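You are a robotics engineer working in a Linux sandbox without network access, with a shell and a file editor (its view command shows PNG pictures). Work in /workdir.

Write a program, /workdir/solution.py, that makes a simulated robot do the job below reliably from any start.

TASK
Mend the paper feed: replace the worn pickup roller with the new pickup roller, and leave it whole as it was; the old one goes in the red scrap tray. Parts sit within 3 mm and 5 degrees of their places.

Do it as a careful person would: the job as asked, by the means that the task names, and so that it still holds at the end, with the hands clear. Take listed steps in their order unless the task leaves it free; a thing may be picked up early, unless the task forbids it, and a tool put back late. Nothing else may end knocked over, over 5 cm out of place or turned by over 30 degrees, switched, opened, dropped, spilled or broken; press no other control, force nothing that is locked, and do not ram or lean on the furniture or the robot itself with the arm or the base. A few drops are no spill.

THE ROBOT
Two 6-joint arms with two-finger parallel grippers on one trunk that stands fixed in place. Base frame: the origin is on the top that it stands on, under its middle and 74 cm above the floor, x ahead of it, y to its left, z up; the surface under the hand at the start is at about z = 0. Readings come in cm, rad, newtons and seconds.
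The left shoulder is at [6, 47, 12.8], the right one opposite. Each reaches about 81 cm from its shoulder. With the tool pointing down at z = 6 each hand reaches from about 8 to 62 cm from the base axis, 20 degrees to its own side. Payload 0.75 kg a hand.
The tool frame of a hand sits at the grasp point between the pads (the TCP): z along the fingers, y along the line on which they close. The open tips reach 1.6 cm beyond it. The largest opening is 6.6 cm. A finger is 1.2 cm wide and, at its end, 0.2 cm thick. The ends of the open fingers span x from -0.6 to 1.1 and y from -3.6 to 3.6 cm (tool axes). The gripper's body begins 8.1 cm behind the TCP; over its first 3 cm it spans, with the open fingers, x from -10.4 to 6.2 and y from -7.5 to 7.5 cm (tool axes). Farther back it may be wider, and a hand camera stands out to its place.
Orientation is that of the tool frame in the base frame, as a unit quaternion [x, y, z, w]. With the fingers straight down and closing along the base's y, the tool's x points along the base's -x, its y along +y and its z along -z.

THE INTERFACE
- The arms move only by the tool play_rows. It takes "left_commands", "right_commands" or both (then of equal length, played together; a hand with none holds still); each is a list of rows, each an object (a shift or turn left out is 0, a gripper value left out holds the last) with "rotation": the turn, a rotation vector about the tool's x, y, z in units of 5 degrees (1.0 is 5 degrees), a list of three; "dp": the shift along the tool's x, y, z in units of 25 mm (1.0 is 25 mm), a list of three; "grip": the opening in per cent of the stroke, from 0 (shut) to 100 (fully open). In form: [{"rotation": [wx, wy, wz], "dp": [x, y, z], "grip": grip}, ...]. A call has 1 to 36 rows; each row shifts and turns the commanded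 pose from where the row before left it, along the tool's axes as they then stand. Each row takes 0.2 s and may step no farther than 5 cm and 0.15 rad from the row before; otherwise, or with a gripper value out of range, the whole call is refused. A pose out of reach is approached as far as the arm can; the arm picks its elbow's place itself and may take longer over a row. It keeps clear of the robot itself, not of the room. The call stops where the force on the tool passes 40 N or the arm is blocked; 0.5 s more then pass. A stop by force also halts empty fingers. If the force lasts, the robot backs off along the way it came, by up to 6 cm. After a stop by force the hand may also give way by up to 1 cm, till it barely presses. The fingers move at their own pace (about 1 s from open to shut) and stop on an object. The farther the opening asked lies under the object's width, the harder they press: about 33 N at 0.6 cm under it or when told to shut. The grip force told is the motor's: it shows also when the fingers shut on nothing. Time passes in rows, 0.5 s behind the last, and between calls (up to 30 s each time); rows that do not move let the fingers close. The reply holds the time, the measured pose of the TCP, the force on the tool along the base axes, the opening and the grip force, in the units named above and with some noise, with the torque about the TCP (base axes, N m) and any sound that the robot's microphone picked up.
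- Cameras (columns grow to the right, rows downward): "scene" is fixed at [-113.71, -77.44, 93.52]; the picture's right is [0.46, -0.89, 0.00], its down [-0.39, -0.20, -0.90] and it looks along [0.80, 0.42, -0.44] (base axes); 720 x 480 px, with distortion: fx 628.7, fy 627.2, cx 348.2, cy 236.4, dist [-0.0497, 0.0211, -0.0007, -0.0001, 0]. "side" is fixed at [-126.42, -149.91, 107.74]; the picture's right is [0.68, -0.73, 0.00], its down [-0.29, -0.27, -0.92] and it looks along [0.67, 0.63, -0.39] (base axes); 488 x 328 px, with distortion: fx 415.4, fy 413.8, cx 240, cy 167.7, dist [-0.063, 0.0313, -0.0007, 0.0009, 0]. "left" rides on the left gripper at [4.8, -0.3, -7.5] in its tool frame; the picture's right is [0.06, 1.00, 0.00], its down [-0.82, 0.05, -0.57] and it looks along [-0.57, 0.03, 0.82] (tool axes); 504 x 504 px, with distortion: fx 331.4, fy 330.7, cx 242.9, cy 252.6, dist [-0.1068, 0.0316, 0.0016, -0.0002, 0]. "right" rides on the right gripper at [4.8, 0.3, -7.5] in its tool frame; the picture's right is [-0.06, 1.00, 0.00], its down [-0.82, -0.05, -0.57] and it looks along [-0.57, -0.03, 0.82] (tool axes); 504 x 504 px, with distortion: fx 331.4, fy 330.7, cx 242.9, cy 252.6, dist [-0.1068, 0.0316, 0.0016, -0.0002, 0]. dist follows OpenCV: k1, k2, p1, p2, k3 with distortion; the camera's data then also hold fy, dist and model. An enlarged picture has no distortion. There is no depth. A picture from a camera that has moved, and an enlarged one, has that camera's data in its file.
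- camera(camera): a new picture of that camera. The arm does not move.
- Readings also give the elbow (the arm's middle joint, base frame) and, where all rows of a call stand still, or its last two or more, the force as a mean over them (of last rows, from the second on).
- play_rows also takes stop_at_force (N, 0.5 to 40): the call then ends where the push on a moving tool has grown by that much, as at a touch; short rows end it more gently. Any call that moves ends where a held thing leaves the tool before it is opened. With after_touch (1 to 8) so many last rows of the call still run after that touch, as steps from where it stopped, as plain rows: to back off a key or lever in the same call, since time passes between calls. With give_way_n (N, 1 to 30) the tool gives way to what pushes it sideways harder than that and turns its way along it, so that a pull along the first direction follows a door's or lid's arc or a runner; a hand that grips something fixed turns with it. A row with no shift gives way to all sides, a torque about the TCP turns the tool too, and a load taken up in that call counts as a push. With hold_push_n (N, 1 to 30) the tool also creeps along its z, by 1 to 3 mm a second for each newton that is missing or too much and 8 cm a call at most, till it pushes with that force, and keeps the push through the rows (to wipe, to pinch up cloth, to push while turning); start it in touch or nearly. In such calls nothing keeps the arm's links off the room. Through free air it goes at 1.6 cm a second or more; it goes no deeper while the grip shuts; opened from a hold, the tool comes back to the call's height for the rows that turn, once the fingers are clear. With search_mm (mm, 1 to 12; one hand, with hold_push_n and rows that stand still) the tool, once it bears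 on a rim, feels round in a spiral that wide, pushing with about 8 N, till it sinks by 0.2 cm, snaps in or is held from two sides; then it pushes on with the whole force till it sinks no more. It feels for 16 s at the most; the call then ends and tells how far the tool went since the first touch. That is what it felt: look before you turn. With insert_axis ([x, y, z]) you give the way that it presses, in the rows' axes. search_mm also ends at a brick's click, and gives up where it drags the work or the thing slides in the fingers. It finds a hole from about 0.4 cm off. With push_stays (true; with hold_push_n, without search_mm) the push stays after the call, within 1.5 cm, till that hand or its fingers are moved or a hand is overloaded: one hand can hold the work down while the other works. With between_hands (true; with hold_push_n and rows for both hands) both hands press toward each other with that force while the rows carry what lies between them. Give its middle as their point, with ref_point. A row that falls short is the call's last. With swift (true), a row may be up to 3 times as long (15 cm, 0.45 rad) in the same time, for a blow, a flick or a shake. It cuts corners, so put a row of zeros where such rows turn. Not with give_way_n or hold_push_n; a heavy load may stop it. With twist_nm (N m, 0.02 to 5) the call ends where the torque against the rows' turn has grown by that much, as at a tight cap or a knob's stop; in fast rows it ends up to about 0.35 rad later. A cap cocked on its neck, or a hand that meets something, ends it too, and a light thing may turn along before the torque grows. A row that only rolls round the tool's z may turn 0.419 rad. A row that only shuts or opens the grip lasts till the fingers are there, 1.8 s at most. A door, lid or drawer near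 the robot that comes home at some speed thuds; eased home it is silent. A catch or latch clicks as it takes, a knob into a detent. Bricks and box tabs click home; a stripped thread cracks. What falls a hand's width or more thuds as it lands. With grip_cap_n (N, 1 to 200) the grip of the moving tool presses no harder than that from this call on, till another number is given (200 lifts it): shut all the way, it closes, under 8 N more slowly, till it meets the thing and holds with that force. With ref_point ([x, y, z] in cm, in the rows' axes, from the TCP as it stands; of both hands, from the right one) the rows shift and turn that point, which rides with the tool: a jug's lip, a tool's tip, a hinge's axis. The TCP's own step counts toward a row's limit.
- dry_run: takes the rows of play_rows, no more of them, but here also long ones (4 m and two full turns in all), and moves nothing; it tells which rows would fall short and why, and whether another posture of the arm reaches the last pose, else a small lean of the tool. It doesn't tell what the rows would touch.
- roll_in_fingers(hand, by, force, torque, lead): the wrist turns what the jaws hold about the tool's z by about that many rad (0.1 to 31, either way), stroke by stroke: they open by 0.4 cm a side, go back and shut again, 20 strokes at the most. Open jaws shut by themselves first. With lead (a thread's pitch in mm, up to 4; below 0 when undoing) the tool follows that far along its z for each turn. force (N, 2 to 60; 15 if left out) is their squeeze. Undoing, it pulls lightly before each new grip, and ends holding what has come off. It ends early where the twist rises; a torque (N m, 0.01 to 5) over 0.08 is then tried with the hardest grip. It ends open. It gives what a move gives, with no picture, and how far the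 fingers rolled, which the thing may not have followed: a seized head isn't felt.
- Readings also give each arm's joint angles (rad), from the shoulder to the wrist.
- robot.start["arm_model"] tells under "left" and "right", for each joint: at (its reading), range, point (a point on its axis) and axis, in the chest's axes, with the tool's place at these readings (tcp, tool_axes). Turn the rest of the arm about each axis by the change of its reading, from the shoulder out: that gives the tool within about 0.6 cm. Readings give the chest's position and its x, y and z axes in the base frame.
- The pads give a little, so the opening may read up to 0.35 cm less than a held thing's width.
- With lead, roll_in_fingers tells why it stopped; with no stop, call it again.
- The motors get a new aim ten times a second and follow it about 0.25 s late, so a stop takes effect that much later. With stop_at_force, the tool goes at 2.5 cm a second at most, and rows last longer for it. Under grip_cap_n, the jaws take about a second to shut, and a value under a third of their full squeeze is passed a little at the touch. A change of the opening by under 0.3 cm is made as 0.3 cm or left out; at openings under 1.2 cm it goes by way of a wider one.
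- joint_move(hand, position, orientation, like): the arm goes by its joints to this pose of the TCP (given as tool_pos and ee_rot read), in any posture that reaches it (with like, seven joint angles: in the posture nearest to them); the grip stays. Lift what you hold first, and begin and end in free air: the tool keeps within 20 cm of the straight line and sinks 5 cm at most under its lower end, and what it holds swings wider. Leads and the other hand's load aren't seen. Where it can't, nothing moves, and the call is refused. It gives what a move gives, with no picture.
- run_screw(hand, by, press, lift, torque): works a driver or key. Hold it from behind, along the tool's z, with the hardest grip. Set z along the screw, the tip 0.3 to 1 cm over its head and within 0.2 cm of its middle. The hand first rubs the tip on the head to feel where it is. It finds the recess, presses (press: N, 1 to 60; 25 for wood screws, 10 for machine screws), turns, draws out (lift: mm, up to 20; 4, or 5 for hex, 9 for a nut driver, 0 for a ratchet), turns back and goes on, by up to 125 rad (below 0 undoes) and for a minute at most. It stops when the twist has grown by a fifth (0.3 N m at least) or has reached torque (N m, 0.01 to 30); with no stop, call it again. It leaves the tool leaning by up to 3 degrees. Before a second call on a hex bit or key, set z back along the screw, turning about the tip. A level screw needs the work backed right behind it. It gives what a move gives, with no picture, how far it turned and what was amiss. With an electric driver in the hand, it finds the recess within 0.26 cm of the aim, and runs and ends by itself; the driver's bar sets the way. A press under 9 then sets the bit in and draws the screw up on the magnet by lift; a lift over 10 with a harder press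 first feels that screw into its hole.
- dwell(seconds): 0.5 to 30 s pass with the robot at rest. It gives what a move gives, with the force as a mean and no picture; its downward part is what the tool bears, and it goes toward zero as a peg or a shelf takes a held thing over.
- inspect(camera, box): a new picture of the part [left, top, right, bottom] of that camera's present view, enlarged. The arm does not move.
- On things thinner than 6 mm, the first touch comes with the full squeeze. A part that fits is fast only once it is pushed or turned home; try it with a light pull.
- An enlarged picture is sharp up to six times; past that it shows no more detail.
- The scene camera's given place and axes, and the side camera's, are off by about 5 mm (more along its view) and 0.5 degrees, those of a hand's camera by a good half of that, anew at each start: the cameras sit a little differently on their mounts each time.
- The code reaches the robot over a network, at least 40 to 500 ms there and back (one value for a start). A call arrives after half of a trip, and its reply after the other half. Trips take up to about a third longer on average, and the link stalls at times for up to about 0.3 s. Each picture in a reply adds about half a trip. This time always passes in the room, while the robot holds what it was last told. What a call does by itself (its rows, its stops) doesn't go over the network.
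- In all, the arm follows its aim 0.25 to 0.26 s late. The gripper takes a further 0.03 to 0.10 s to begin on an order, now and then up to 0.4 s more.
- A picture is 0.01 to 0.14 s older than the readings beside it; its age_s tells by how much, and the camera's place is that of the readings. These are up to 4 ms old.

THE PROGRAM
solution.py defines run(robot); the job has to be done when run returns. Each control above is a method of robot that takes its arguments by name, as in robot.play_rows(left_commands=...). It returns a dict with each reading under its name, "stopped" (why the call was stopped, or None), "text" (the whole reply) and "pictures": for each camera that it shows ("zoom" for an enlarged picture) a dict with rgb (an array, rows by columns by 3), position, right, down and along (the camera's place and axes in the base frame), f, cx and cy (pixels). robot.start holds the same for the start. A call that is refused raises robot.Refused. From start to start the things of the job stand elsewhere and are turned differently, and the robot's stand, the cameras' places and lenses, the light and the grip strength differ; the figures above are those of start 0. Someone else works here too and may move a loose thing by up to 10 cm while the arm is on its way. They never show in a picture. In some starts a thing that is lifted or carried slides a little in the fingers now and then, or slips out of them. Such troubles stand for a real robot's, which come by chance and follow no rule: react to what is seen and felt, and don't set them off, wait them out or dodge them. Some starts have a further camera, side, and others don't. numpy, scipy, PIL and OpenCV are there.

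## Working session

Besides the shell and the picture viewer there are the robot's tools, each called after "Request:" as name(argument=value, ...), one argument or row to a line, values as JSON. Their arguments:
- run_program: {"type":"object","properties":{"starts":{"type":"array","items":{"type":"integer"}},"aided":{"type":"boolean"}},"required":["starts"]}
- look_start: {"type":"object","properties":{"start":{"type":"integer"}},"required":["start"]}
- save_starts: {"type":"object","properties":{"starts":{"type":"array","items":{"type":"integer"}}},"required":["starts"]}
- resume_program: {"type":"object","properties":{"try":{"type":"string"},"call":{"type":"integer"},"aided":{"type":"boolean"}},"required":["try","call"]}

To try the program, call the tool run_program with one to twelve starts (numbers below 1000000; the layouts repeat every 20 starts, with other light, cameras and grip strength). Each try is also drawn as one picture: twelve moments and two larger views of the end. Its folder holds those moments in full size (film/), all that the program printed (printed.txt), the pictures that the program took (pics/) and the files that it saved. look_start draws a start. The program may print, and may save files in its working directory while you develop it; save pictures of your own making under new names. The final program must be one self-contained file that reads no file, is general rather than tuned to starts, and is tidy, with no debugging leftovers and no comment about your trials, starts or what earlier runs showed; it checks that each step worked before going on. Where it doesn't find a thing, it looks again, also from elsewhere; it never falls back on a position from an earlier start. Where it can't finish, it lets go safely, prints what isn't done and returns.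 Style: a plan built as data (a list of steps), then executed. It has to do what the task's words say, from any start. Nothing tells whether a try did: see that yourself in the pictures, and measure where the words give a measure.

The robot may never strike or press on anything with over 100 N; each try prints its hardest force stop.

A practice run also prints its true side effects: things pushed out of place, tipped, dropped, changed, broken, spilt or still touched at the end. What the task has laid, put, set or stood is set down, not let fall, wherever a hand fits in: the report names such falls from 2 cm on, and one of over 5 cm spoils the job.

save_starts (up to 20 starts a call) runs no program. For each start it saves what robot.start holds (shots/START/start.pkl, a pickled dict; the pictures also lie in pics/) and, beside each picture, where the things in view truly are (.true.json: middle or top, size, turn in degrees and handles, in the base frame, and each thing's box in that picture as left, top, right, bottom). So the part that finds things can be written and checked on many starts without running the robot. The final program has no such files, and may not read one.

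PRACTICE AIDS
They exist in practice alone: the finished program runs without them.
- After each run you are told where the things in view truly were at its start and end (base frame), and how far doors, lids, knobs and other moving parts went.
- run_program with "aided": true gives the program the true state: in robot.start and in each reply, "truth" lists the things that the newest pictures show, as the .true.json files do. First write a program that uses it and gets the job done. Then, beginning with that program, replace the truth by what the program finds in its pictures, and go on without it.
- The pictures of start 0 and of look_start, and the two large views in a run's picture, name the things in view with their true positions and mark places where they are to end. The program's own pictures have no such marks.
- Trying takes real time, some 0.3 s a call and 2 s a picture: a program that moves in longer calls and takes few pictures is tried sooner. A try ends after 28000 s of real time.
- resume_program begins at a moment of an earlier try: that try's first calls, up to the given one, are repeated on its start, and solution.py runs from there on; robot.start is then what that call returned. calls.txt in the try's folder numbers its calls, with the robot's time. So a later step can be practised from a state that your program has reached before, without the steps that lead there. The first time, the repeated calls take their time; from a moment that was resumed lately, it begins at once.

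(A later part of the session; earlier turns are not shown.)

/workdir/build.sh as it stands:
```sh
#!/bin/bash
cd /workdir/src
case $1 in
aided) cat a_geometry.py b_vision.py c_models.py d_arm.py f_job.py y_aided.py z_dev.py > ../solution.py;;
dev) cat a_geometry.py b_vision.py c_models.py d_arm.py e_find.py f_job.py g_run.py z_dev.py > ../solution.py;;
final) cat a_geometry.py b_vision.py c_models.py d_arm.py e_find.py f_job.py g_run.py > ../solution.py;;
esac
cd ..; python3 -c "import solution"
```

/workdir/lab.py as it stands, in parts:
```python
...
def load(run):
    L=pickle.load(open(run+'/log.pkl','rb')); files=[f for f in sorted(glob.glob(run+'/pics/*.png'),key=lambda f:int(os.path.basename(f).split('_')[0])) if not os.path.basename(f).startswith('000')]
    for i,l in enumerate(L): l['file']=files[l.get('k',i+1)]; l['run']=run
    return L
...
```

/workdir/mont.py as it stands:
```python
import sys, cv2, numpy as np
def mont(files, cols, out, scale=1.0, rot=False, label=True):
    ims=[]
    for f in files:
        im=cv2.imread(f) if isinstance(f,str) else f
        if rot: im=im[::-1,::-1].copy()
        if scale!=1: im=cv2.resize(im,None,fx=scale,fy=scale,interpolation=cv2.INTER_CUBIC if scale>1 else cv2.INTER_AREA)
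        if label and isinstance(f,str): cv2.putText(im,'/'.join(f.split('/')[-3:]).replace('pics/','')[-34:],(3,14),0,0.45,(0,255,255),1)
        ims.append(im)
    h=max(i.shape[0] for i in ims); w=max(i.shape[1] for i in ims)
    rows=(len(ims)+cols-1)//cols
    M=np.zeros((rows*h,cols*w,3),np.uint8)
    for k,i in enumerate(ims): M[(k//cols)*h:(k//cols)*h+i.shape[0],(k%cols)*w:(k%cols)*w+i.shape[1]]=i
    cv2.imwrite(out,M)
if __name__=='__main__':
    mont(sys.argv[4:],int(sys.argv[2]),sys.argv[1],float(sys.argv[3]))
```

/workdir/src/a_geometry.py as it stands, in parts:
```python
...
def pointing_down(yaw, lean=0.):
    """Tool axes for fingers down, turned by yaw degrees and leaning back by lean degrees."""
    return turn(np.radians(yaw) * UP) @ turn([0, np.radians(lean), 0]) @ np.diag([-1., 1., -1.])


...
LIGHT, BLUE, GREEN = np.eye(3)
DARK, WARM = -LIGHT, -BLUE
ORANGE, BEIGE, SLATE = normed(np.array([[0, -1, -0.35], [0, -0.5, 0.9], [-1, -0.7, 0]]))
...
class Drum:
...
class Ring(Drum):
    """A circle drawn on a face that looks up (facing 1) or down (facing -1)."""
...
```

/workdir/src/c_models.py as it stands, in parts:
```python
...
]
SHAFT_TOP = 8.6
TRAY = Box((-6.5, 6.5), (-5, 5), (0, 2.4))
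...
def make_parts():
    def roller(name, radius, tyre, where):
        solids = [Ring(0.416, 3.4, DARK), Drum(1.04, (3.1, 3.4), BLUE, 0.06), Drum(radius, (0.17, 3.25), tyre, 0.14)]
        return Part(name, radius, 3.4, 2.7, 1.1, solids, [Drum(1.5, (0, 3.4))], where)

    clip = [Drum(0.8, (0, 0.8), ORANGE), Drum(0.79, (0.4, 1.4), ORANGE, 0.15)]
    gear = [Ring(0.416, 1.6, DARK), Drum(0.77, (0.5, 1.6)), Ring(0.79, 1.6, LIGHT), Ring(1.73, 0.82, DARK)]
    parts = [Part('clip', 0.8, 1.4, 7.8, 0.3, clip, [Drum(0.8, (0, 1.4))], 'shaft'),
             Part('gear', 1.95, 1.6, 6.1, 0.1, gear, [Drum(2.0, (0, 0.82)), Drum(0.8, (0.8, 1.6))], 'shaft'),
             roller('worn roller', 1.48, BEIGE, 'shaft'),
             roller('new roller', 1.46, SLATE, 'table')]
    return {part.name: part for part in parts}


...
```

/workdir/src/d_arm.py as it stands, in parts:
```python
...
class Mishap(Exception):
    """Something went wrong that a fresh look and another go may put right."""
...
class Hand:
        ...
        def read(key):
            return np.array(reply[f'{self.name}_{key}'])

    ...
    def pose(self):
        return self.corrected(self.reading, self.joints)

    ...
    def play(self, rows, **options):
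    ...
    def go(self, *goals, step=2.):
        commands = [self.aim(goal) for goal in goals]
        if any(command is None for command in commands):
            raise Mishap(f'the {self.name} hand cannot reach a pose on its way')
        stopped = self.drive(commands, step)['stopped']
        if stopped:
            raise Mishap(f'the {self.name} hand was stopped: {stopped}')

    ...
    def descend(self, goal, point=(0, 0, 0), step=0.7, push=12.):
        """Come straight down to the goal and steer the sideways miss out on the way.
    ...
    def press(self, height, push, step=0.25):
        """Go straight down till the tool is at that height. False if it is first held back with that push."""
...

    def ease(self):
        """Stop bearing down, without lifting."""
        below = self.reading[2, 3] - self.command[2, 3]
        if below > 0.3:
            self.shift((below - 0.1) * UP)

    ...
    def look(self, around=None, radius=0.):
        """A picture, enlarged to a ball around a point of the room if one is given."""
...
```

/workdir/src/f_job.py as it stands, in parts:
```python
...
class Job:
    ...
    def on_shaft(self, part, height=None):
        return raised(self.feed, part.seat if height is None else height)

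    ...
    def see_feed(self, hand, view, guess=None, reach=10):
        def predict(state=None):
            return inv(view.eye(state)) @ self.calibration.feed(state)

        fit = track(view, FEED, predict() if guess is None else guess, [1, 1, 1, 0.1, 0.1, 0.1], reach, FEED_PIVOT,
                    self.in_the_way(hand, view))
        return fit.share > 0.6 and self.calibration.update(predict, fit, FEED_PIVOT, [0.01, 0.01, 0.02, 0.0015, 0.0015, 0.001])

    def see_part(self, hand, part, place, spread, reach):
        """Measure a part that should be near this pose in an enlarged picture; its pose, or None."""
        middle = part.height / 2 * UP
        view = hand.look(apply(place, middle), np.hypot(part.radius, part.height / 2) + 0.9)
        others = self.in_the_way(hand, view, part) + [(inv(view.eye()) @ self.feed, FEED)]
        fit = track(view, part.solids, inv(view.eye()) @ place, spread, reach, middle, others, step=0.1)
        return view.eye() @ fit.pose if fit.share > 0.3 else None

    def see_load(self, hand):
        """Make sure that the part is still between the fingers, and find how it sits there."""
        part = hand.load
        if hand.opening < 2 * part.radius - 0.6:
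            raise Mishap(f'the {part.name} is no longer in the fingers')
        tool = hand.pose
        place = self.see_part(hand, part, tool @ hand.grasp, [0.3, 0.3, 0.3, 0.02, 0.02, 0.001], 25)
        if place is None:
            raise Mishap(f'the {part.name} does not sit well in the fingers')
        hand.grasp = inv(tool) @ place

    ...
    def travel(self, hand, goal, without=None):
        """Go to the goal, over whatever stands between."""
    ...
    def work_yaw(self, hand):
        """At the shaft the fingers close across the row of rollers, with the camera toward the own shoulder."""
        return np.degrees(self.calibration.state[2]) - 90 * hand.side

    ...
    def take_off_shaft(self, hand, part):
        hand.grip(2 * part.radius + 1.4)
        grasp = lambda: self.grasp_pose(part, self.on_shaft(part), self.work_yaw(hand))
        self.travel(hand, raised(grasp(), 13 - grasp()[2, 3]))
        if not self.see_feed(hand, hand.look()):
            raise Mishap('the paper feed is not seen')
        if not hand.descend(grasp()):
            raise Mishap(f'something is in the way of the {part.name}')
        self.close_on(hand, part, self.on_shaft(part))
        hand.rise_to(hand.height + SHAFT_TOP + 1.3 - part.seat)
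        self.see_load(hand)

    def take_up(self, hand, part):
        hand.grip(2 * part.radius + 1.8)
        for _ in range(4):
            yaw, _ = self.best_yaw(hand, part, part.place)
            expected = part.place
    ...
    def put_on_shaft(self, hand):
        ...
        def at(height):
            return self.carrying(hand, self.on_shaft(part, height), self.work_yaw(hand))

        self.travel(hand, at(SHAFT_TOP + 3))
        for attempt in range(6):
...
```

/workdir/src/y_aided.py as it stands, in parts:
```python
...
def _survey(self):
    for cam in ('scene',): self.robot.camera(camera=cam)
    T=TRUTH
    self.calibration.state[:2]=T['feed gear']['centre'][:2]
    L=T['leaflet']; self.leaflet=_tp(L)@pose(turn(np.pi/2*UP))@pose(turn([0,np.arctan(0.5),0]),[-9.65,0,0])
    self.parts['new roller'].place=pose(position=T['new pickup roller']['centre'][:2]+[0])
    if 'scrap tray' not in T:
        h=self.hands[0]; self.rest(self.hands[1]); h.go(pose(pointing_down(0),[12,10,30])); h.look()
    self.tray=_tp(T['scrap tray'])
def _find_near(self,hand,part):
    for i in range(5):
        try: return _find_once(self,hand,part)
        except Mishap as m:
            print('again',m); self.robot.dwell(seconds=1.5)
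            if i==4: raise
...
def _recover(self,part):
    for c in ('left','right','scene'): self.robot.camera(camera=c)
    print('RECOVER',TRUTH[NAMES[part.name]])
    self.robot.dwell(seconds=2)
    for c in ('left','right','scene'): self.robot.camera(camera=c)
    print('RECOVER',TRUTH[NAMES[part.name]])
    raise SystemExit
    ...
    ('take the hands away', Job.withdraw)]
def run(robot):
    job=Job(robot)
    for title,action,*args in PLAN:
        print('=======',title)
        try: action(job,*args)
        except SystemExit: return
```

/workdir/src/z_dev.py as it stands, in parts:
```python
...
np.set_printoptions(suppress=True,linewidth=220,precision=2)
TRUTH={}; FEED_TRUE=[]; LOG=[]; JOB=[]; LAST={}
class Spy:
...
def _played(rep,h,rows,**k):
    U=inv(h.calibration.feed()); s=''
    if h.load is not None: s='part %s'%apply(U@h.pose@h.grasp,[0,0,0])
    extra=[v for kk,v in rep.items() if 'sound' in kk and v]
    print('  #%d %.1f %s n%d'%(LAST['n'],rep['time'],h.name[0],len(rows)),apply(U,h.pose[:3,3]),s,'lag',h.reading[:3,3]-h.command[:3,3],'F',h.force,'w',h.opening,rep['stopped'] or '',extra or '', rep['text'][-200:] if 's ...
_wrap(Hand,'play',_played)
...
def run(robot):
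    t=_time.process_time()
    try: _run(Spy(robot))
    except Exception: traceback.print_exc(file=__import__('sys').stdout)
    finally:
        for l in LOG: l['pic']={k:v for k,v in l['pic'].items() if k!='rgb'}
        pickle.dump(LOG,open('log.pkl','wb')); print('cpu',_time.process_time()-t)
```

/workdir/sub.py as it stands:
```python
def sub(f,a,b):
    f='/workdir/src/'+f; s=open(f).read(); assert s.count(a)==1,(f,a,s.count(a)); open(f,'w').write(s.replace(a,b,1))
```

View /workdir/v/m1.png

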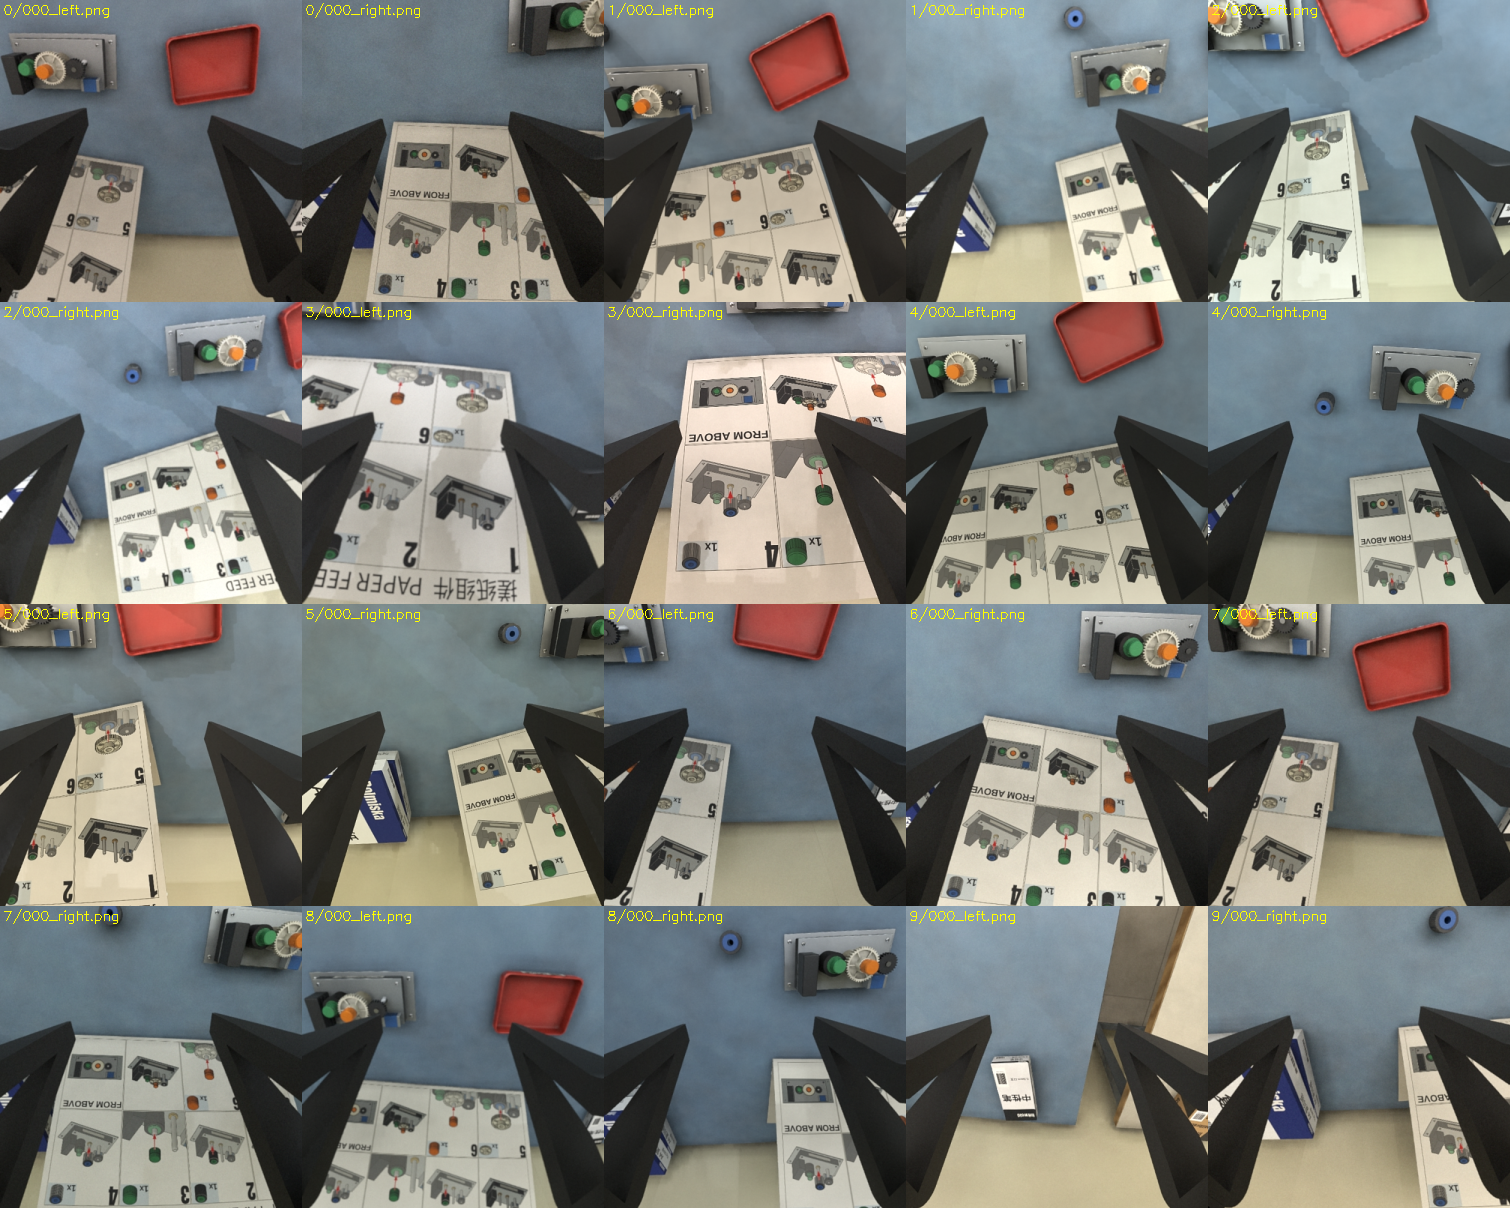

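```bash
cd /workdir && python3 - <<'E'
from sub import sub
sub('c_models.py','''        solids = [Ring(0.416, 3.4, DARK), Drum(1.04, (3.1, 3.4), BLUE, 0.06), Drum(radius, (0.17, 3.25), tyre, 0.14)]''',
'''        solids = [Ring(0.424, 3.4, DARK), Drum(1.04, (3.24, 3.4), BLUE, 0.05), Drum(radius, (0.21, 3.24), tyre, 0.1)]''')
sub('c_models.py','''    clip = [Drum(0.8, (0, 0.8), ORANGE), Drum(0.79, (0.4, 1.4), ORANGE, 0.15)]
    gear = [Ring(0.416, 1.6, DARK), Drum(0.77, (0.5, 1.6)), Ring(0.79, 1.6, LIGHT), Ring(1.73, 0.82, DARK)]''',
'''    clip = [Drum(0.8, (0.05, 0.8), ORANGE), Drum(0.8, (0.4, 1.4), ORANGE, 0.13)]
    gear = [Ring(0.424, 1.6, DARK), Drum(0.75, (0.5, 1.6)), Ring(0.8, 1.61, LIGHT), Ring(1.74, 0.8, DARK)]''')
sub('c_models.py',"1.48, BEIGE","1.495, BEIGE")
sub('c_models.py',"1.46, SLATE","1.485, SLATE")
sub('c_models.py',"SHAFT_TOP = 8.6","SHAFT_TOP = 8.65")
sub('d_arm.py','''    def ease(self):''','''    def feel_for_hole(self):
        """Let the held part feel round on what it bears on, till it sinks."""
        self.play([{}] * 3, hold_push_n=5, search_mm=3)
        self.command = self.reading

    def ease(self):''')
sub('f_job.py','''            self.see_load(hand)
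            if not self.see_feed(hand, hand.look()):
                raise Mishap('the paper feed is not seen')
            hand.descend(at(SHAFT_TOP - 0.1), hand.grasp[:3, 3], step=0.3, push=6)
            hand.press(at(SHAFT_TOP - 0.6)[2, 3], push=8, step=0.2)
''','''            if not self.see_feed(hand, hand.look()):
                raise Mishap('the paper feed is not seen')
            self.see_load(hand)
            hand.descend(pose(position=BIAS() if attempt == 0 else (0,0,0)) @ at(SHAFT_TOP - 0.1), hand.grasp[:3, 3], step=0.3, push=6)
            if not hand.press(at(SHAFT_TOP - 0.6)[2, 3], push=6, step=0.2):
                hand.ease()
                hand.feel_for_hole()
''')
s=open('src/y_aided.py').read()
s=s.replace('''    for cam in ('scene',): self.robot.camera(camera=cam)
''','''    for cam in ('scene',): self.robot.camera(camera=cam)
    for x in (13,26):
        for h in self.hands:
            h.go(pose(pointing_down(0),[x,14*h.side,31]),step=2.5)
        for h in self.hands: h.look()
''')
s=s.replace("def run(robot):","""_rng=np.random.default_rng(1)
def BIAS():
    a=_rng.uniform(0,6.28); return np.array([np.cos(a),np.sin(a),0])*0.17
def run(robot):""")
s=s.replace("print('again',m)","say('again',m)").replace("print('RECOVER'","say('RECOVER'")
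open('src/y_aided.py','w').write(s)
s=open('src/z_dev.py').read()
s=s.replace("TRUTH={};","""import builtins
def trace(*a): builtins.print(*a,file=open('trace.txt','a'))
def say(*a): builtins.print('#%s'%LAST.get('n'),*a); trace('SAY',*a)
def print(*a): (trace if str(a[0]).startswith((' ','==')) else say)(*a)
TRUTH={};""")
s=s.replace("extra=[v for kk,v in rep.items() if 'sound' in kk and v]","extra=[v for kk,v in rep.items() if ('sound' in kk or 'heard' in kk) and v]")
s=s.replace("rep['text'][-200:] if 'sound' in rep['text'] and not extra else '')","(k,rep['text'].split('truth')[0][-300:],list(rep)) if 'search_mm' in k else '')")
s=s.replace("traceback.print_exc(file=__import__('sys').stdout)","say(traceback.format_exc())")
open('src/z_dev.py','w').write(s)
E
./build.sh aided
```

```text
(no output)
```

Request:
run_program(
  starts=[8,9],
  aided=true,
)

```text
start 8: the program ran to its end; ended at 340 s after 307 calls; force stops 0; side effects: none; picture: runs/012_start8/film.png
truly, at the start (base frame, cm): brake roller middle [34.0, -12.6, 4.4], turned -90.0 degrees; new pickup roller middle [30.6, -25.7, 1.7], turned -30.0 degrees; feed gear middle [34.0, -9.4, 6.9], turned -90.0 degrees; green shaft clip middle [34.0, -12.6, 6.9], turned -90.0 degrees; orange shaft clip middle [34.0, -9.4, 8.5], turned -90.0 degrees; worn pickup roller middle [34.0, -9.4, 4.4], turned -90.0 degrees; red scrap tray top [34.5, 18.1, 0.4], turned -90.0 degrees; scrap tray middle [34.5, 18.1, 1.2], turned -90.0 degrees; leaflet middle [62.7, -0.4, 13.3], turned -95.0 degrees
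truly, at the end (base frame, cm): brake roller middle [34.0, -12.6, 4.4], turned -90.0 degrees; new pickup roller middle [34.0, -9.4, 4.4], turned -34.0 degrees; feed gear middle [34.0, -9.4, 6.9], turned -90.0 degrees; green shaft clip middle [34.0, -12.6, 6.9], turned -90.0 degrees; orange shaft clip middle [34.0, -9.4, 8.5], turned -90.0 degrees; worn pickup roller middle [34.7, 18.0, 2.1], turned -91.0 degrees; red scrap tray top [34.5, 18.1, 0.4], turned -90.0 degrees; scrap tray middle [34.5, 18.1, 1.2], turned -90.0 degrees
#307 cpu 11.175925029

start 9: the program ran to its end; ended at 311 s after 296 calls; force stops 0; side effects: none; picture: runs/012_start9/film.png
truly, at the start (base frame, cm): brake roller middle [29.0, -17.6, 4.4], turned -90.0 degrees; new pickup roller middle [35.7, -28.7, 1.7], turned -13.0 degrees; feed gear middle [29.0, -14.4, 6.9], turned -90.0 degrees; green shaft clip middle [29.0, -17.5, 6.9], turned -90.0 degrees; orange shaft clip middle [29.0, -14.4, 8.5], turned -90.0 degrees; worn pickup roller middle [29.0, -14.4, 4.4], turned -90.0 degrees; red scrap tray top [27.6, 13.6, 0.4], turned -124.0 degrees; box of gel pens middle [63.0, 41.0, 1.3], turned -82.0 degrees; leaflet middle [60.8, -12.9, 13.3], turned -88.0 degrees; ream of copy paper middle [60.8, -67.3, 7.5], turned 2.0 degrees; ream of copy paper middle [61.0, -67.0, 2.5], turned -2.0 degrees; scrap tray middle [27.6, 13.6, 1.2], turned -124.0 degrees
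truly, at the end (base frame, cm): brake roller middle [29.0, -17.6, 4.4], turned -90.0 degrees; new pickup roller middle [29.0, -14.4, 4.4], turned -13.0 degrees; feed gear middle [29.0, -14.4, 6.9], turned -90.0 degrees; green shaft clip middle [29.0, -17.5, 6.9], turned -90.0 degrees; orange shaft clip middle [29.0, -14.4, 8.5], turned -89.0 degrees; worn pickup roller middle [28.0, 13.5, 2.1], turned -90.0 degrees; red scrap tray top [27.6, 13.6, 0.4], turned -124.0 degrees; scrap tray middle [27.6, 13.6, 1.2], turned -124.0 degrees; leaflet middle [60.8, -12.9, 13.3], turned -88.0 degrees
#296 cpu 10.327864499
```

```bash
cd /workdir && for r in 012_start8 012_start9; do grep -B3 -A3 search_mm runs/$r/trace.txt | cut -c1-620; done | head -60
```

```text
  - press
  #179 196.0 r n1 [-0.22  0.22 11.43] part [-0.19  0.01  8.71] lag [0.4  0.06 0.59] F [ 0.   1.3 13.3] w 2.79   
  #180 196.8 r n1 [-0.22  0.23 11.44] part [-0.18  0.02  8.72] lag [0.4  0.07 0.11] F [-2.2 -2.   3.2] w 2.79   
  #181 205.6 r n3 [0.03 0.32 9.5 ] part [-0.    0.03  6.78] lag [0. 0. 0.] F [-2.2 -4.2 -2.4] w 2.79 stopped in row 3 (right hand): it sank and bears again, or is held from two sides; the commanded pose is now the measured one  ({'hold_push_n': 5, 'search_mm': 3}, 'ince the first touch: [0.24, 0.07, -1.94]\nchest position: [-0.01, 0.02, 12.79]\nchest axes: [[1.0, 0.0, 0.0], [0.0, 1.0, 0.0], [0.0, 0.0, 1.0]]\nhead pan, tilt: [-0.375, 0.976]\nstopped in row 3 (right hand): it sank and bears again, or is held from two sides; the commanded pose is now the measured one', ['stopped', 'text', 'time', 'left_tool_pos', 'l
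  - press
  #182 206.5 r n1 [0.04 0.32 9.49] part [0.01 0.03 6.77] lag [0.01 0.   0.49] F [-1.1 -1.4  5.2] w 2.79   
  #183 207.3 r n1 [0.04 0.3  9.39] part [0.01 0.02 6.67] lag [ 0.01 -0.02  0.89] F [-1.2 -1.4 12.4] w 2.79   
--
  #218 240.6 r n1 [ 0.18  0.14 10.41] part [ 0.2  -0.12  8.63] lag [0.05 0.03 0.86] F [ 1.9  1.8 11.8] w 3.77   
  #219 241.4 r n1 [ 0.19  0.16 10.4 ] part [ 0.21 -0.1   8.63] lag [0.06 0.05 1.06] F [ 0.7  1.9 13.6] w 3.77   
  #220 242.2 r n1 [ 0.04 -0.01 10.41] part [ 0.05 -0.28  8.63] lag [-0.09 -0.12  0.1 ] F [-4.3 -5.4 -1.4] w 3.77   
  #221 257.2 r n3 [0.04 0.26 7.93] part [ 0.04 -0.01  6.15] lag [0. 0. 0.] F [2.5 3.6 5.2] w 3.77 stopped in row 3 (right hand): it sank and bears again, or is held from two sides; the commanded pose is now the measured one  ({'hold_push_n': 5, 'search_mm': 3}, 'e first touch: [-0.17, 0.12, -2.5]\nchest position: [-0.01, 0.02, 12.79]\nchest axes: [[1.0, 0.0, 0.0001], [0.0, 1.0, 0.0], [-0.0001, 0.0, 1.0]]\nhead pan, tilt: [-0.375, 0.976]\nstopped in row 3 (right hand): it sank and bears again, or is held from two sides; the commanded pose is now the measured one', ['stopped', 'text', 'time', 'left_tool_pos', 'left
  - press
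  - press
  #222 258.0 r n1 [0.04 0.26 7.93] part [ 0.04 -0.01  6.15] lag [0.   0.   0.25] F [1.1 2.2 7.9] w 3.77   
--
  - press
  #259 291.5 r n1 [ 0.11  0.38 10.61] part [0.14 0.18 8.58] lag [ 0.16 -0.09  0.83] F [ 0.8 -0.7 12.5] w 1.5   
  #260 292.3 r n1 [ 0.07  0.34 10.61] part [0.09 0.13 8.58] lag [ 0.12 -0.13  0.1 ] F [-1.3 -1.2 -0.2] w 1.5   
  #261 296.6 r n3 [0.02 0.28 9.89] part [0.04 0.07 7.87] lag [0. 0. 0.] F [2.  3.5 6.5] w 1.5 stopped in row 3 (right hand): it sank and bears again, or is held from two sides; the commanded pose is now the measured one  ({'hold_push_n': 5, 'search_mm': 3}, 'first touch: [-0.03, -0.02, -0.59]\nchest position: [-0.01, 0.02, 12.79]\nchest axes: [[1.0, 0.0, 0.0001], [0.0, 1.0, 0.0], [-0.0001, 0.0, 1.0]]\nhead pan, tilt: [-0.375, 0.976]\nstopped in row 3 (right hand): it sank and bears again, or is held from two sides; the commanded pose is now the measured one', ['stopped', 'text', 'time', 'left_tool_pos', 'left_ee_
  - press
  - press
  #262 297.4 r n1 [0.04 0.28 9.88] part [0.05 0.07 7.85] lag [0.01 0.   0.24] F [0.6 1.7 8.8] w 1.5   
  - press
  #173 180.6 r n1 [-0.11  0.47 11.43] part [-0.17  0.04  8.7 ] lag [0.11 0.21 0.68] F [-1.2 -0.8 13.8] w 2.77   
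  #174 181.4 r n1 [-0.11  0.48 11.43] part [-0.17  0.05  8.7 ] lag [0.11 0.22 0.1 ] F [0.1 1.5 4.3] w 2.77   
  #175 190.2 r n3 [0.06 0.39 7.32] part [ 0.01 -0.05  4.59] lag [0. 0. 0.] F [2.5 3.  5. ] w 2.77   ({'hold_push_n': 5, 'search_mm': 3}, "0.0, 1.759, 0.033, 1.141, -0.649]\nright_elbow: [13.79, -36.01, 40.21]\nright joints allow a turn about the tool's z of: [3.665, -2.269]\nthe right tool went since the first touch: [0.15, -0.08, -4.11]\nchest position: [-0.01, -0.01, 12.81]\nchest axes: [[1.0, 0.0, 0.0], [0.0, 1.0, 0.0], [0.0, 0.0, 1.0]]", ['stopped', 'text', 'time', 'left_tool_pos', 'left_ee_rot', 'left_force', 'left_mean force', 'left_ft_torque', 'left_grip_width', 'left_grip_force', 'left_joint angles', 'lef
  - press
  #176 190.9 r n1 [0.06 0.4  6.81] part [-0.   -0.04  4.09] lag [ 0.    0.01 -0.01] F [2.7 1.5 6.6] w 2.77   
  #177 191.7 r n1 [0.07 0.4  6.37] part [ 0.01 -0.03  3.65] lag [0.01 0.01 0.05] F [1.1 1.4 5.7] w 2.77   
--
  #211 222.5 r n1 [ 0.25  0.19 10.39] part [ 0.19 -0.07  8.63] lag [-0.32 -0.05 -0.42] F [0.7 2.  1.4] w 3.8   
  - press
  #212 223.2 r n1 [ 0.27  0.22 10.37] part [ 0.21 -0.04  8.61] lag [-0.3  -0.03 -0.24] F [ 1.   2.4 11.1] w 3.8   
  #213 232.7 r n3 [0.09 0.33 7.87] part [0.02 0.04 6.11] lag [0. 0. 0.] F [-0.5 -1.1  2. ] w 3.8 stopped in row 3 (right hand): it sank and bears again, or is held from two sides; the commanded pose is now the measured one  ({'hold_push_n': 5, 'search_mm': 3}, ', -2.269]\nthe right tool went since the first touch: [-0.19, 0.11, -2.5]\nchest position: [-0.01, -0.01, 12.81]\nchest axes: [[1.0, 0.0, 0.0], [0.0, 1.0, 0.0], [0.0, 0.0, 1.0]]\nstopped in row 3 (right hand): it sank and bears again, or is held from two sides; the commanded pose is now the measured one', ['stopped', 'text', 'time', 'left_tool_pos',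 'left_
  - press
  - press
  #214 233.6 r n1 [0.1  0.32 7.86] part [0.03 0.04 6.1 ] lag [0.01 0.   0.24] F [-0.7 -1.4  5.2] w 3.8   
--
  #249 263.5 r n1 [ 0.14  0.51 10.62] part [0.11 0.14 8.6 ] lag [-0.07  0.16  0.74] F [-1.4 -1.2 11.7] w 1.49   
  #250 264.3 r n1 [ 0.2   0.6  10.63] part [0.17 0.24 8.61] lag [-0.01  0.25  0.95] F [-2.  -0.8 15. ] w 1.49   
  #251 265.0 r n1 [ 0.06  0.4  10.64] part [0.02 0.01 8.62] lag [-0.15  0.05  0.11] F [-3.7 -5.3 -0.4] w 1.49   
  #252 270.1 r n3 [0.08 0.45 9.87] part [0.02 0.07 7.86] lag [0. 0. 0.] F [0.  0.3 4.5] w 1.49 stopped in row 3 (right hand): it sank and bears again, or is held from two sides; the commanded pose is now the measured one  ({'hold_push_n': 5, 'search_mm': 3}, '\nthe right tool went since the first touch: [-0.05, -0.02, -0.59]\nchest position: [-0.01, -0.01, 12.81]\nchest axes: [[1.0, 0.0, 0.0001], [0.0, 1.0, 0.0], [-0.0001, 0.0, 1.0]]\nstopped in row 3 (right hand): it sank and bears again, or is held from two sides; the commanded pose is now the measured one', ['stopped', 'text', 'time', 'left_tool_pos', 'left_ee
  - press
  - press
  #253 270.9 r n1 [0.09 0.44 9.89] part [0.03 0.06 7.87] lag [ 0.01 -0.01  0.26] F [-1.2 -1.6  8. ] w 1.49   
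```

```bash
cd /workdir && grep -A32 '#181 ' runs/012_start8/trace.txt | cut -c1-190; grep -A22 '#262 ' runs/012_start8/trace.txt | cut -c1-190
```

```text
  #181 205.6 r n3 [0.03 0.32 9.5 ] part [-0.    0.03  6.78] lag [0. 0. 0.] F [-2.2 -4.2 -2.4] w 2.79 stopped in row 3 (right hand): it sank and bears again, or is held from two sides; the co
  - press
  #182 206.5 r n1 [0.04 0.32 9.49] part [0.01 0.03 6.77] lag [0.01 0.   0.49] F [-1.1 -1.4  5.2] w 2.79   
  #183 207.3 r n1 [0.04 0.3  9.39] part [0.01 0.02 6.67] lag [ 0.01 -0.02  0.89] F [-1.2 -1.4 12.4] w 2.79   
  - press
  #184 208.2 r n1 [0.04 0.31 9.3 ] part [0.01 0.03 6.58] lag [ 0.01 -0.01  1.05] F [-1.6 -3.3 14. ] w 2.79   
 -- let_go right
  #185 209.0 r n1 [0.03 0.3  9.27] part [0.   0.02 6.55] lag [ 0.   -0.02  0.07] F [-3.7 -5.4 -3.2] w 2.79   
  #186 210.1 r n1 [0.   0.3  9.28] part [-0.03  0.02  6.56] lag [-0.03 -0.02  0.08] F [-2.1 -2.7 -0.8] w 4.28   
  - rise_to
  #187 212.3 r n8 [-0.07  0.24 13.06]  lag [-0.08 -0.08 -1.15] F [ 0.1  1.8 -3.8] w 4.28   
  #188 213.2 r n1 [-0.07  0.23 13.7 ]  lag [-0.08 -0.09 -1.14] F [ 0.3  2.  -3.1] w 4.28   
  #189 fit feed share 0.96 moved [-0.02 -0.01 -0.  ] [-0.12 -0.03  0.04] 
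     chi 0.5 True
  #190 fit new roller share 0.76 moved [-0.01  0.02  0.16] [ 0.24 -0.09 -0.  ] world [33.98 -9.39  4.56] tilt 0.3 true [34.0, -9.4, 4.4] tilt 0 yaw -34.0
======= put the gear back
 -- take_up right
  #191 215.0 r n1 [-0.04  0.22 13.86]  lag [-0.06 -0.09 -0.99] F [ 2.4  3.4 -1.9] w 5.68   
 -- travel right
  #192 217.3 r n8 [-10.59  -6.35   5.79]  lag [ 0.1  -0.02  0.05] F [2.2 3.7 0.2] w 5.68   
  #193 fit gear share 0.93 moved [-0.02 -0.02 -0.04] [-0.02 -0.01 -0.  ] world [ 23.58 -16.42   0.76] tilt 0.0 true [23.6, -16.4, 0.8] tilt 0 yaw -91.0
  #194 fit gear share 0.87 moved [-0.01  0.01  0.02] [-0.03 -0.05  0.  ] world [ 23.56 -16.41   0.78] tilt 0.1 true [23.6, -16.4, 0.8] tilt 0 yaw -91.0
   found gear [ 23.3  -16.5   -0.02] guess [ 23.33 -16.49   0.  ]
  - descend
  #195 219.0 r n2 [-10.45  -6.43   5.16]  lag [0.11 0.17 0.54] F [-0.3  0.   3.2] w 5.68   
  #196 219.8 r n1 [-10.43  -6.63   4.37]  lag [0.08 0.2  0.62] F [0.3 0.4 2.3] w 5.68   
  #197 220.7 r n1 [-10.39  -6.73   3.59]  lag [0.07 0.21 0.54] F [-0.3  0.6  2.7] w 5.68   
  #198 221.6 r n1 [-10.41  -6.72   2.93]  lag [0.04 0.27 0.57] F [0.2 0.9 2.6] w 5.68   
  #199 222.5 r n1 [-10.36  -6.79   2.18]  lag [0.07 0.25 0.52] F [0.8 0.1 2.5] w 5.68   
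  #200 223.3 r n1 [-10.34  -6.81   1.83]  lag [0.09 0.23 0.57] F [ 0.1 -0.2  3.1] w 5.68   
  #201 225.1 r n1 [-10.29  -6.83   1.79]  lag [0.13 0.21 0.53] F [-2.2 -1.4  8.3] w 3.77   
  - rise_to
  #202 226.7 r n5 [-10.61  -7.36   3.52] part [-10.64  -7.66   1.72] lag [-0.15 -0.33 -0.58] F [ 0.4  1.3 -4.1] w 3.77   
  #262 297.4 r n1 [0.04 0.28 9.88] part [0.05 0.07 7.85] lag [0.01 0.   0.24] F [0.6 1.7 8.8] w 1.5   
  #263 298.3 r n1 [0.04 0.28 9.88] part [0.06 0.07 7.85] lag [0.01 0.   0.49] F [ 0.5  0.7 10.5] w 1.5   
  #264 299.1 r n1 [0.04 0.28 9.87] part [0.06 0.08 7.84] lag [0.01 0.   0.73] F [-0.4 -1.3 12. ] w 1.5   
  #265 300.0 r n1 [0.04 0.27 9.86] part [0.07 0.07 7.84] lag [ 0.01 -0.01  0.98] F [-2.5 -3.3 14.7] w 1.5   
 -- let_go right
  #266 300.8 r n1 [0.03 0.27 9.89] part [0.06 0.07 7.87] lag [ 0.   -0.01  0.13] F [-4.5 -5.9  1.1] w 1.5   
  #267 301.9 r n1 [0.02 0.29 9.9 ] part [0.05 0.09 7.87] lag [-0.01  0.01  0.13] F [-1.9 -3.7 -0.8] w 2.89   
  - rise_to
  #268 303.7 r n6 [-0.12  0.21 12.23]  lag [-0.13 -0.07 -1.23] F [ 0.8  1.3 -3.5] w 2.89   
  #269 304.8 r n2 [-0.09  0.23 12.99]  lag [-0.1  -0.05 -1.2 ] F [ 0.5  1.3 -4. ] w 2.89   
  #270 fit feed share 0.99 moved [-0.02 -0.01 -0.  ] [-0.1  -0.03 -0.03] 
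     chi 0.7 True
  #271 fit clip share 0.99 moved [-0.01  0.02  0.12] [ 0.04 -0.07  0.  ] world [33.99 -9.38  8.62] tilt 0.1 true [34.0, -9.4, 8.6] tilt 0 yaw -90.0
  #272 306.7 r n1 [-0.05  0.26 13.09]  lag [-0.08 -0.02 -1.1 ] F [ 1.1  2.1 -2.6] w 0.0   
  - rise_to
  #273 307.8 r n2 [-0.07  0.21 13.84]  lag [-0.09 -0.07 -1.19] F [ 1.2  1.3 -3.7] w 0.0   
  - descend
  #274 308.6 r n1 [ 0.07  0.42 13.79]  lag [-0.    0.06 -0.69] F [5.7 7.7 0.9] w 0.0   
  #275 309.4 r n1 [ 0.02  0.36 13.25]  lag [-0.01  0.04 -0.72] F [ 5.6  8.6 -0.3] w 0.0   
  #276 310.3 r n1 [ 0.05  0.4  12.81]  lag [ 0.02  0.08 -0.76] F [5.2 8.3 0. ] w 0.0   
  #277 311.1 r n1 [ 0.01  0.33 12.46]  lag [ 0.01  0.03 -0.71] F [5.6 8.7 0.9] w 0.0   
  #278 312.0 r n1 [ 0.03  0.36 12.28]  lag [ 0.03  0.06 -0.49] F [5.4 6.4 0.6] w 0.0   
  #279 312.8 r n1 [-0.03  0.38 12.21]  lag [-0.04  0.08 -0.16] F [3.4 5.6 0.8] w 0.0   
```

```bash
cd /workdir && grep -n 'grasp' runs/012_start8/trace.txt | head -20; python3 - <<'E'
from lab import *
L=load('runs/012_start8')
ims=[l['file'] for l in L if 'zoom' in l['file']]
print(len(ims))
mont(ims,6,'v/m1.png',0.35)
print(cv2.imread(ims[0]).shape)
mont([l['file'] for r in ('012_start8','012_start9') for l in load('runs/'+r)[:4]],4,'v/m2.png',0.75)
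E
```

```text
37:     grasp [0.36 0.01 2.04] [-0.08  0.05]
42:     grasp [ 0.3  -0.01  2.06] [-0.01 -0.2 ]
86:     grasp [ 0.24 -0.03  1.62] [0.55 0.11]
91:     grasp [ 0.22 -0.02  1.61] [0.64 0.17]
133:     grasp [ 0.22 -0.02  2.66] [-0.28  0.71]
138:     grasp [ 0.24 -0.03  2.64] [-0.24  0.6 ]
195:     grasp [0.25 0.11 2.39] [ 0.16 -0.88]
200:     grasp [0.26 0.08 2.39] [ 0.29 -0.71]
248:     grasp [0.23 0.01 2.71] [0.29 0.37]
257:     grasp [ 0.15 -0.05  2.73] [1.35 0.51]
306:     grasp [ 0.3  -0.02  1.78] [-0.3  0.2]
315:     grasp [ 0.27 -0.02  1.78] [-0.26  0.24]
365:     grasp [ 0.2  -0.02  2.03] [0.53 0.12]
374:     grasp [ 0.19 -0.03  2.03] [0.55 0.19]
26
(504, 504, 3)
```

View /workdir/v/m1.png

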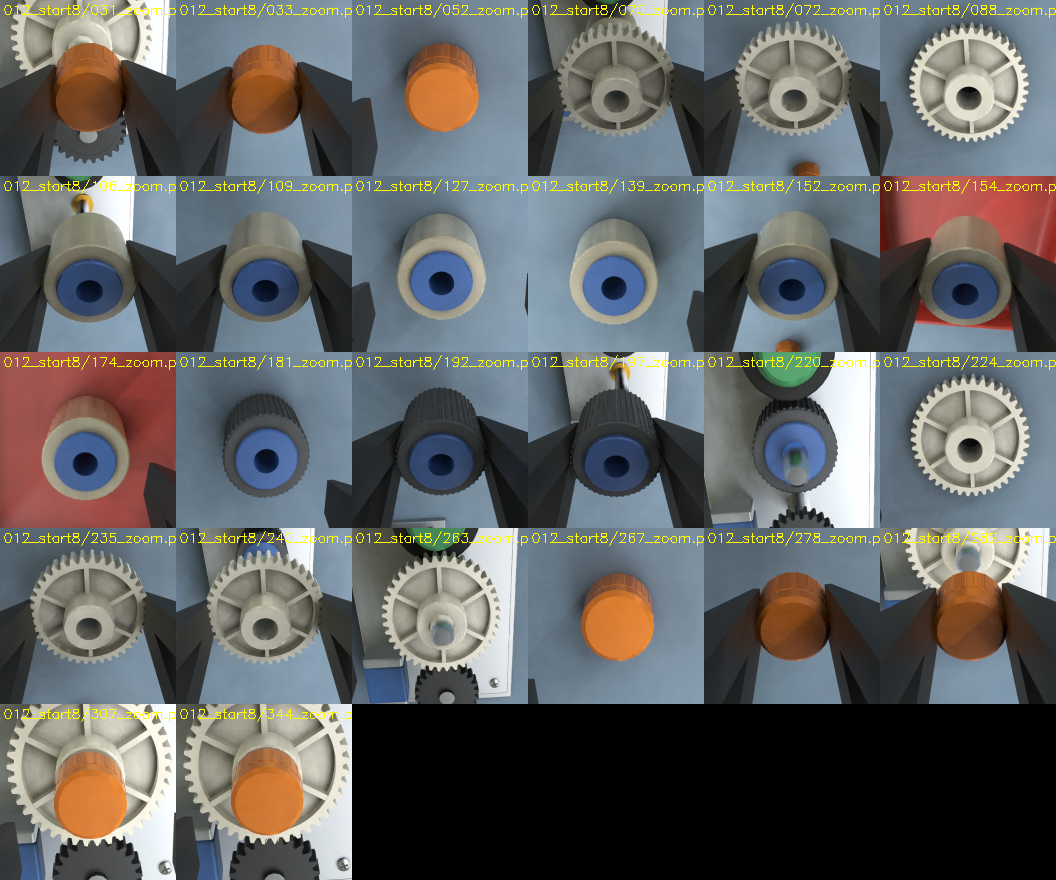

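View /workdir/v/m2.png

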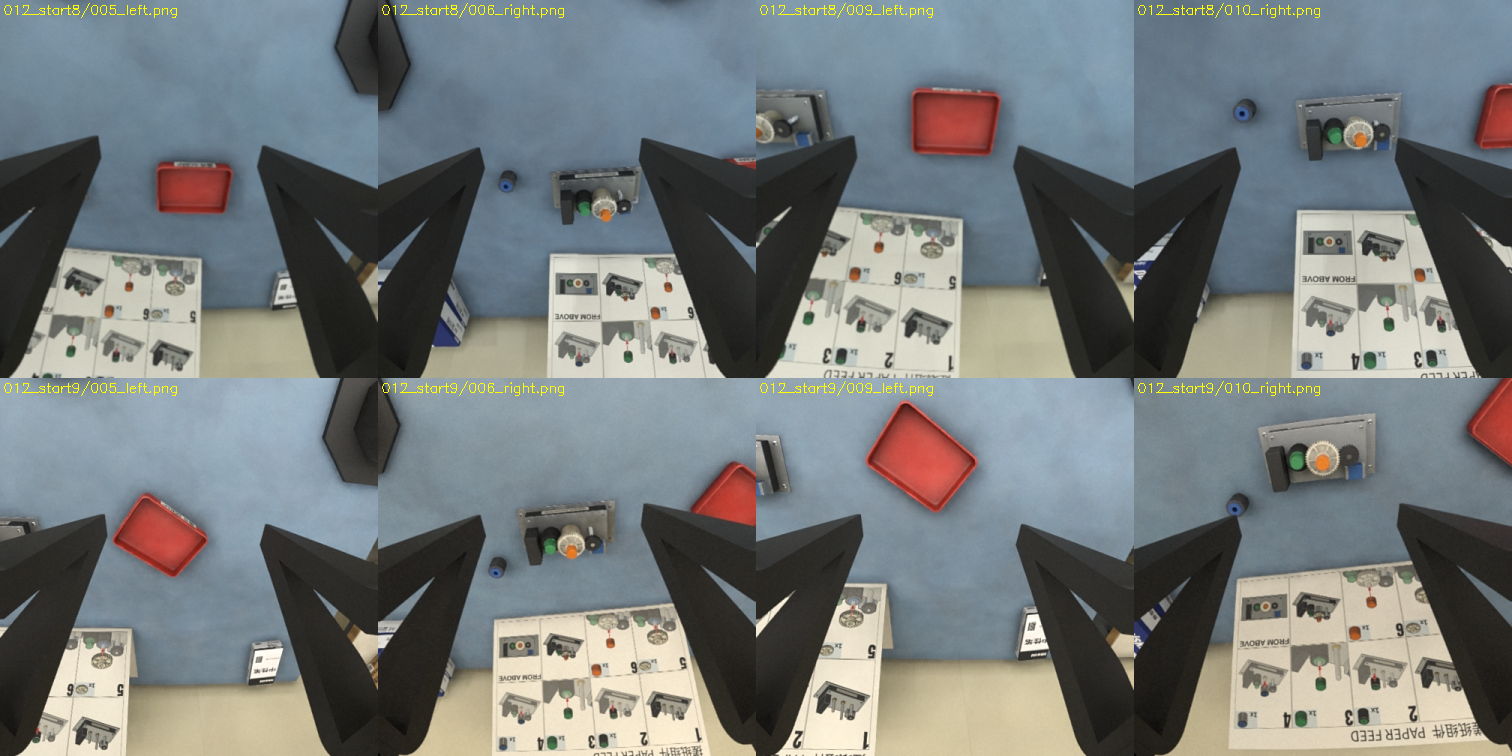

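```bash
cd /workdir && python3 - <<'E'
from sub import sub
sub('f_job.py','''            hand.descend(pose(position=BIAS() if attempt == 0 else (0,0,0)) @ at(SHAFT_TOP - 0.1), hand.grasp[:3, 3], step=0.3, push=6)
''','''            hand.descend(at(SHAFT_TOP - 0.1), hand.grasp[:3, 3], step=0.3, push=6)
''')
sub('f_job.py','''self.on_shaft(part, height), self.work_yaw(hand))

        self.travel(hand, at(SHAFT_TOP + 3))''','''self.on_shaft(part, height), self.work_yaw(hand) + (GEARTURN if part.name == 'gear' else 0))

        self.travel(hand, at(SHAFT_TOP + 3))''')
sub('f_job.py','''        place = self.see_part(hand, part, tool @ hand.grasp, [0.3, 0.3, 0.3, 0.02, 0.02, 0.001], 25)''',
'''        place = self.see_part(hand, part, tool @ hand.grasp, [0.3, 0.3, 0.3, 0.005, 0.005, 0.001], 25)''')
s=open('src/y_aided.py').read()
s=s.replace("    job=Job(robot)\n","    job=Job(robot); globals()['GEARTURN']=np.random.default_rng().uniform(2,8)\n")
open('src/y_aided.py','w').write(s)
E
./build.sh aided
```

```text
(no output)
```

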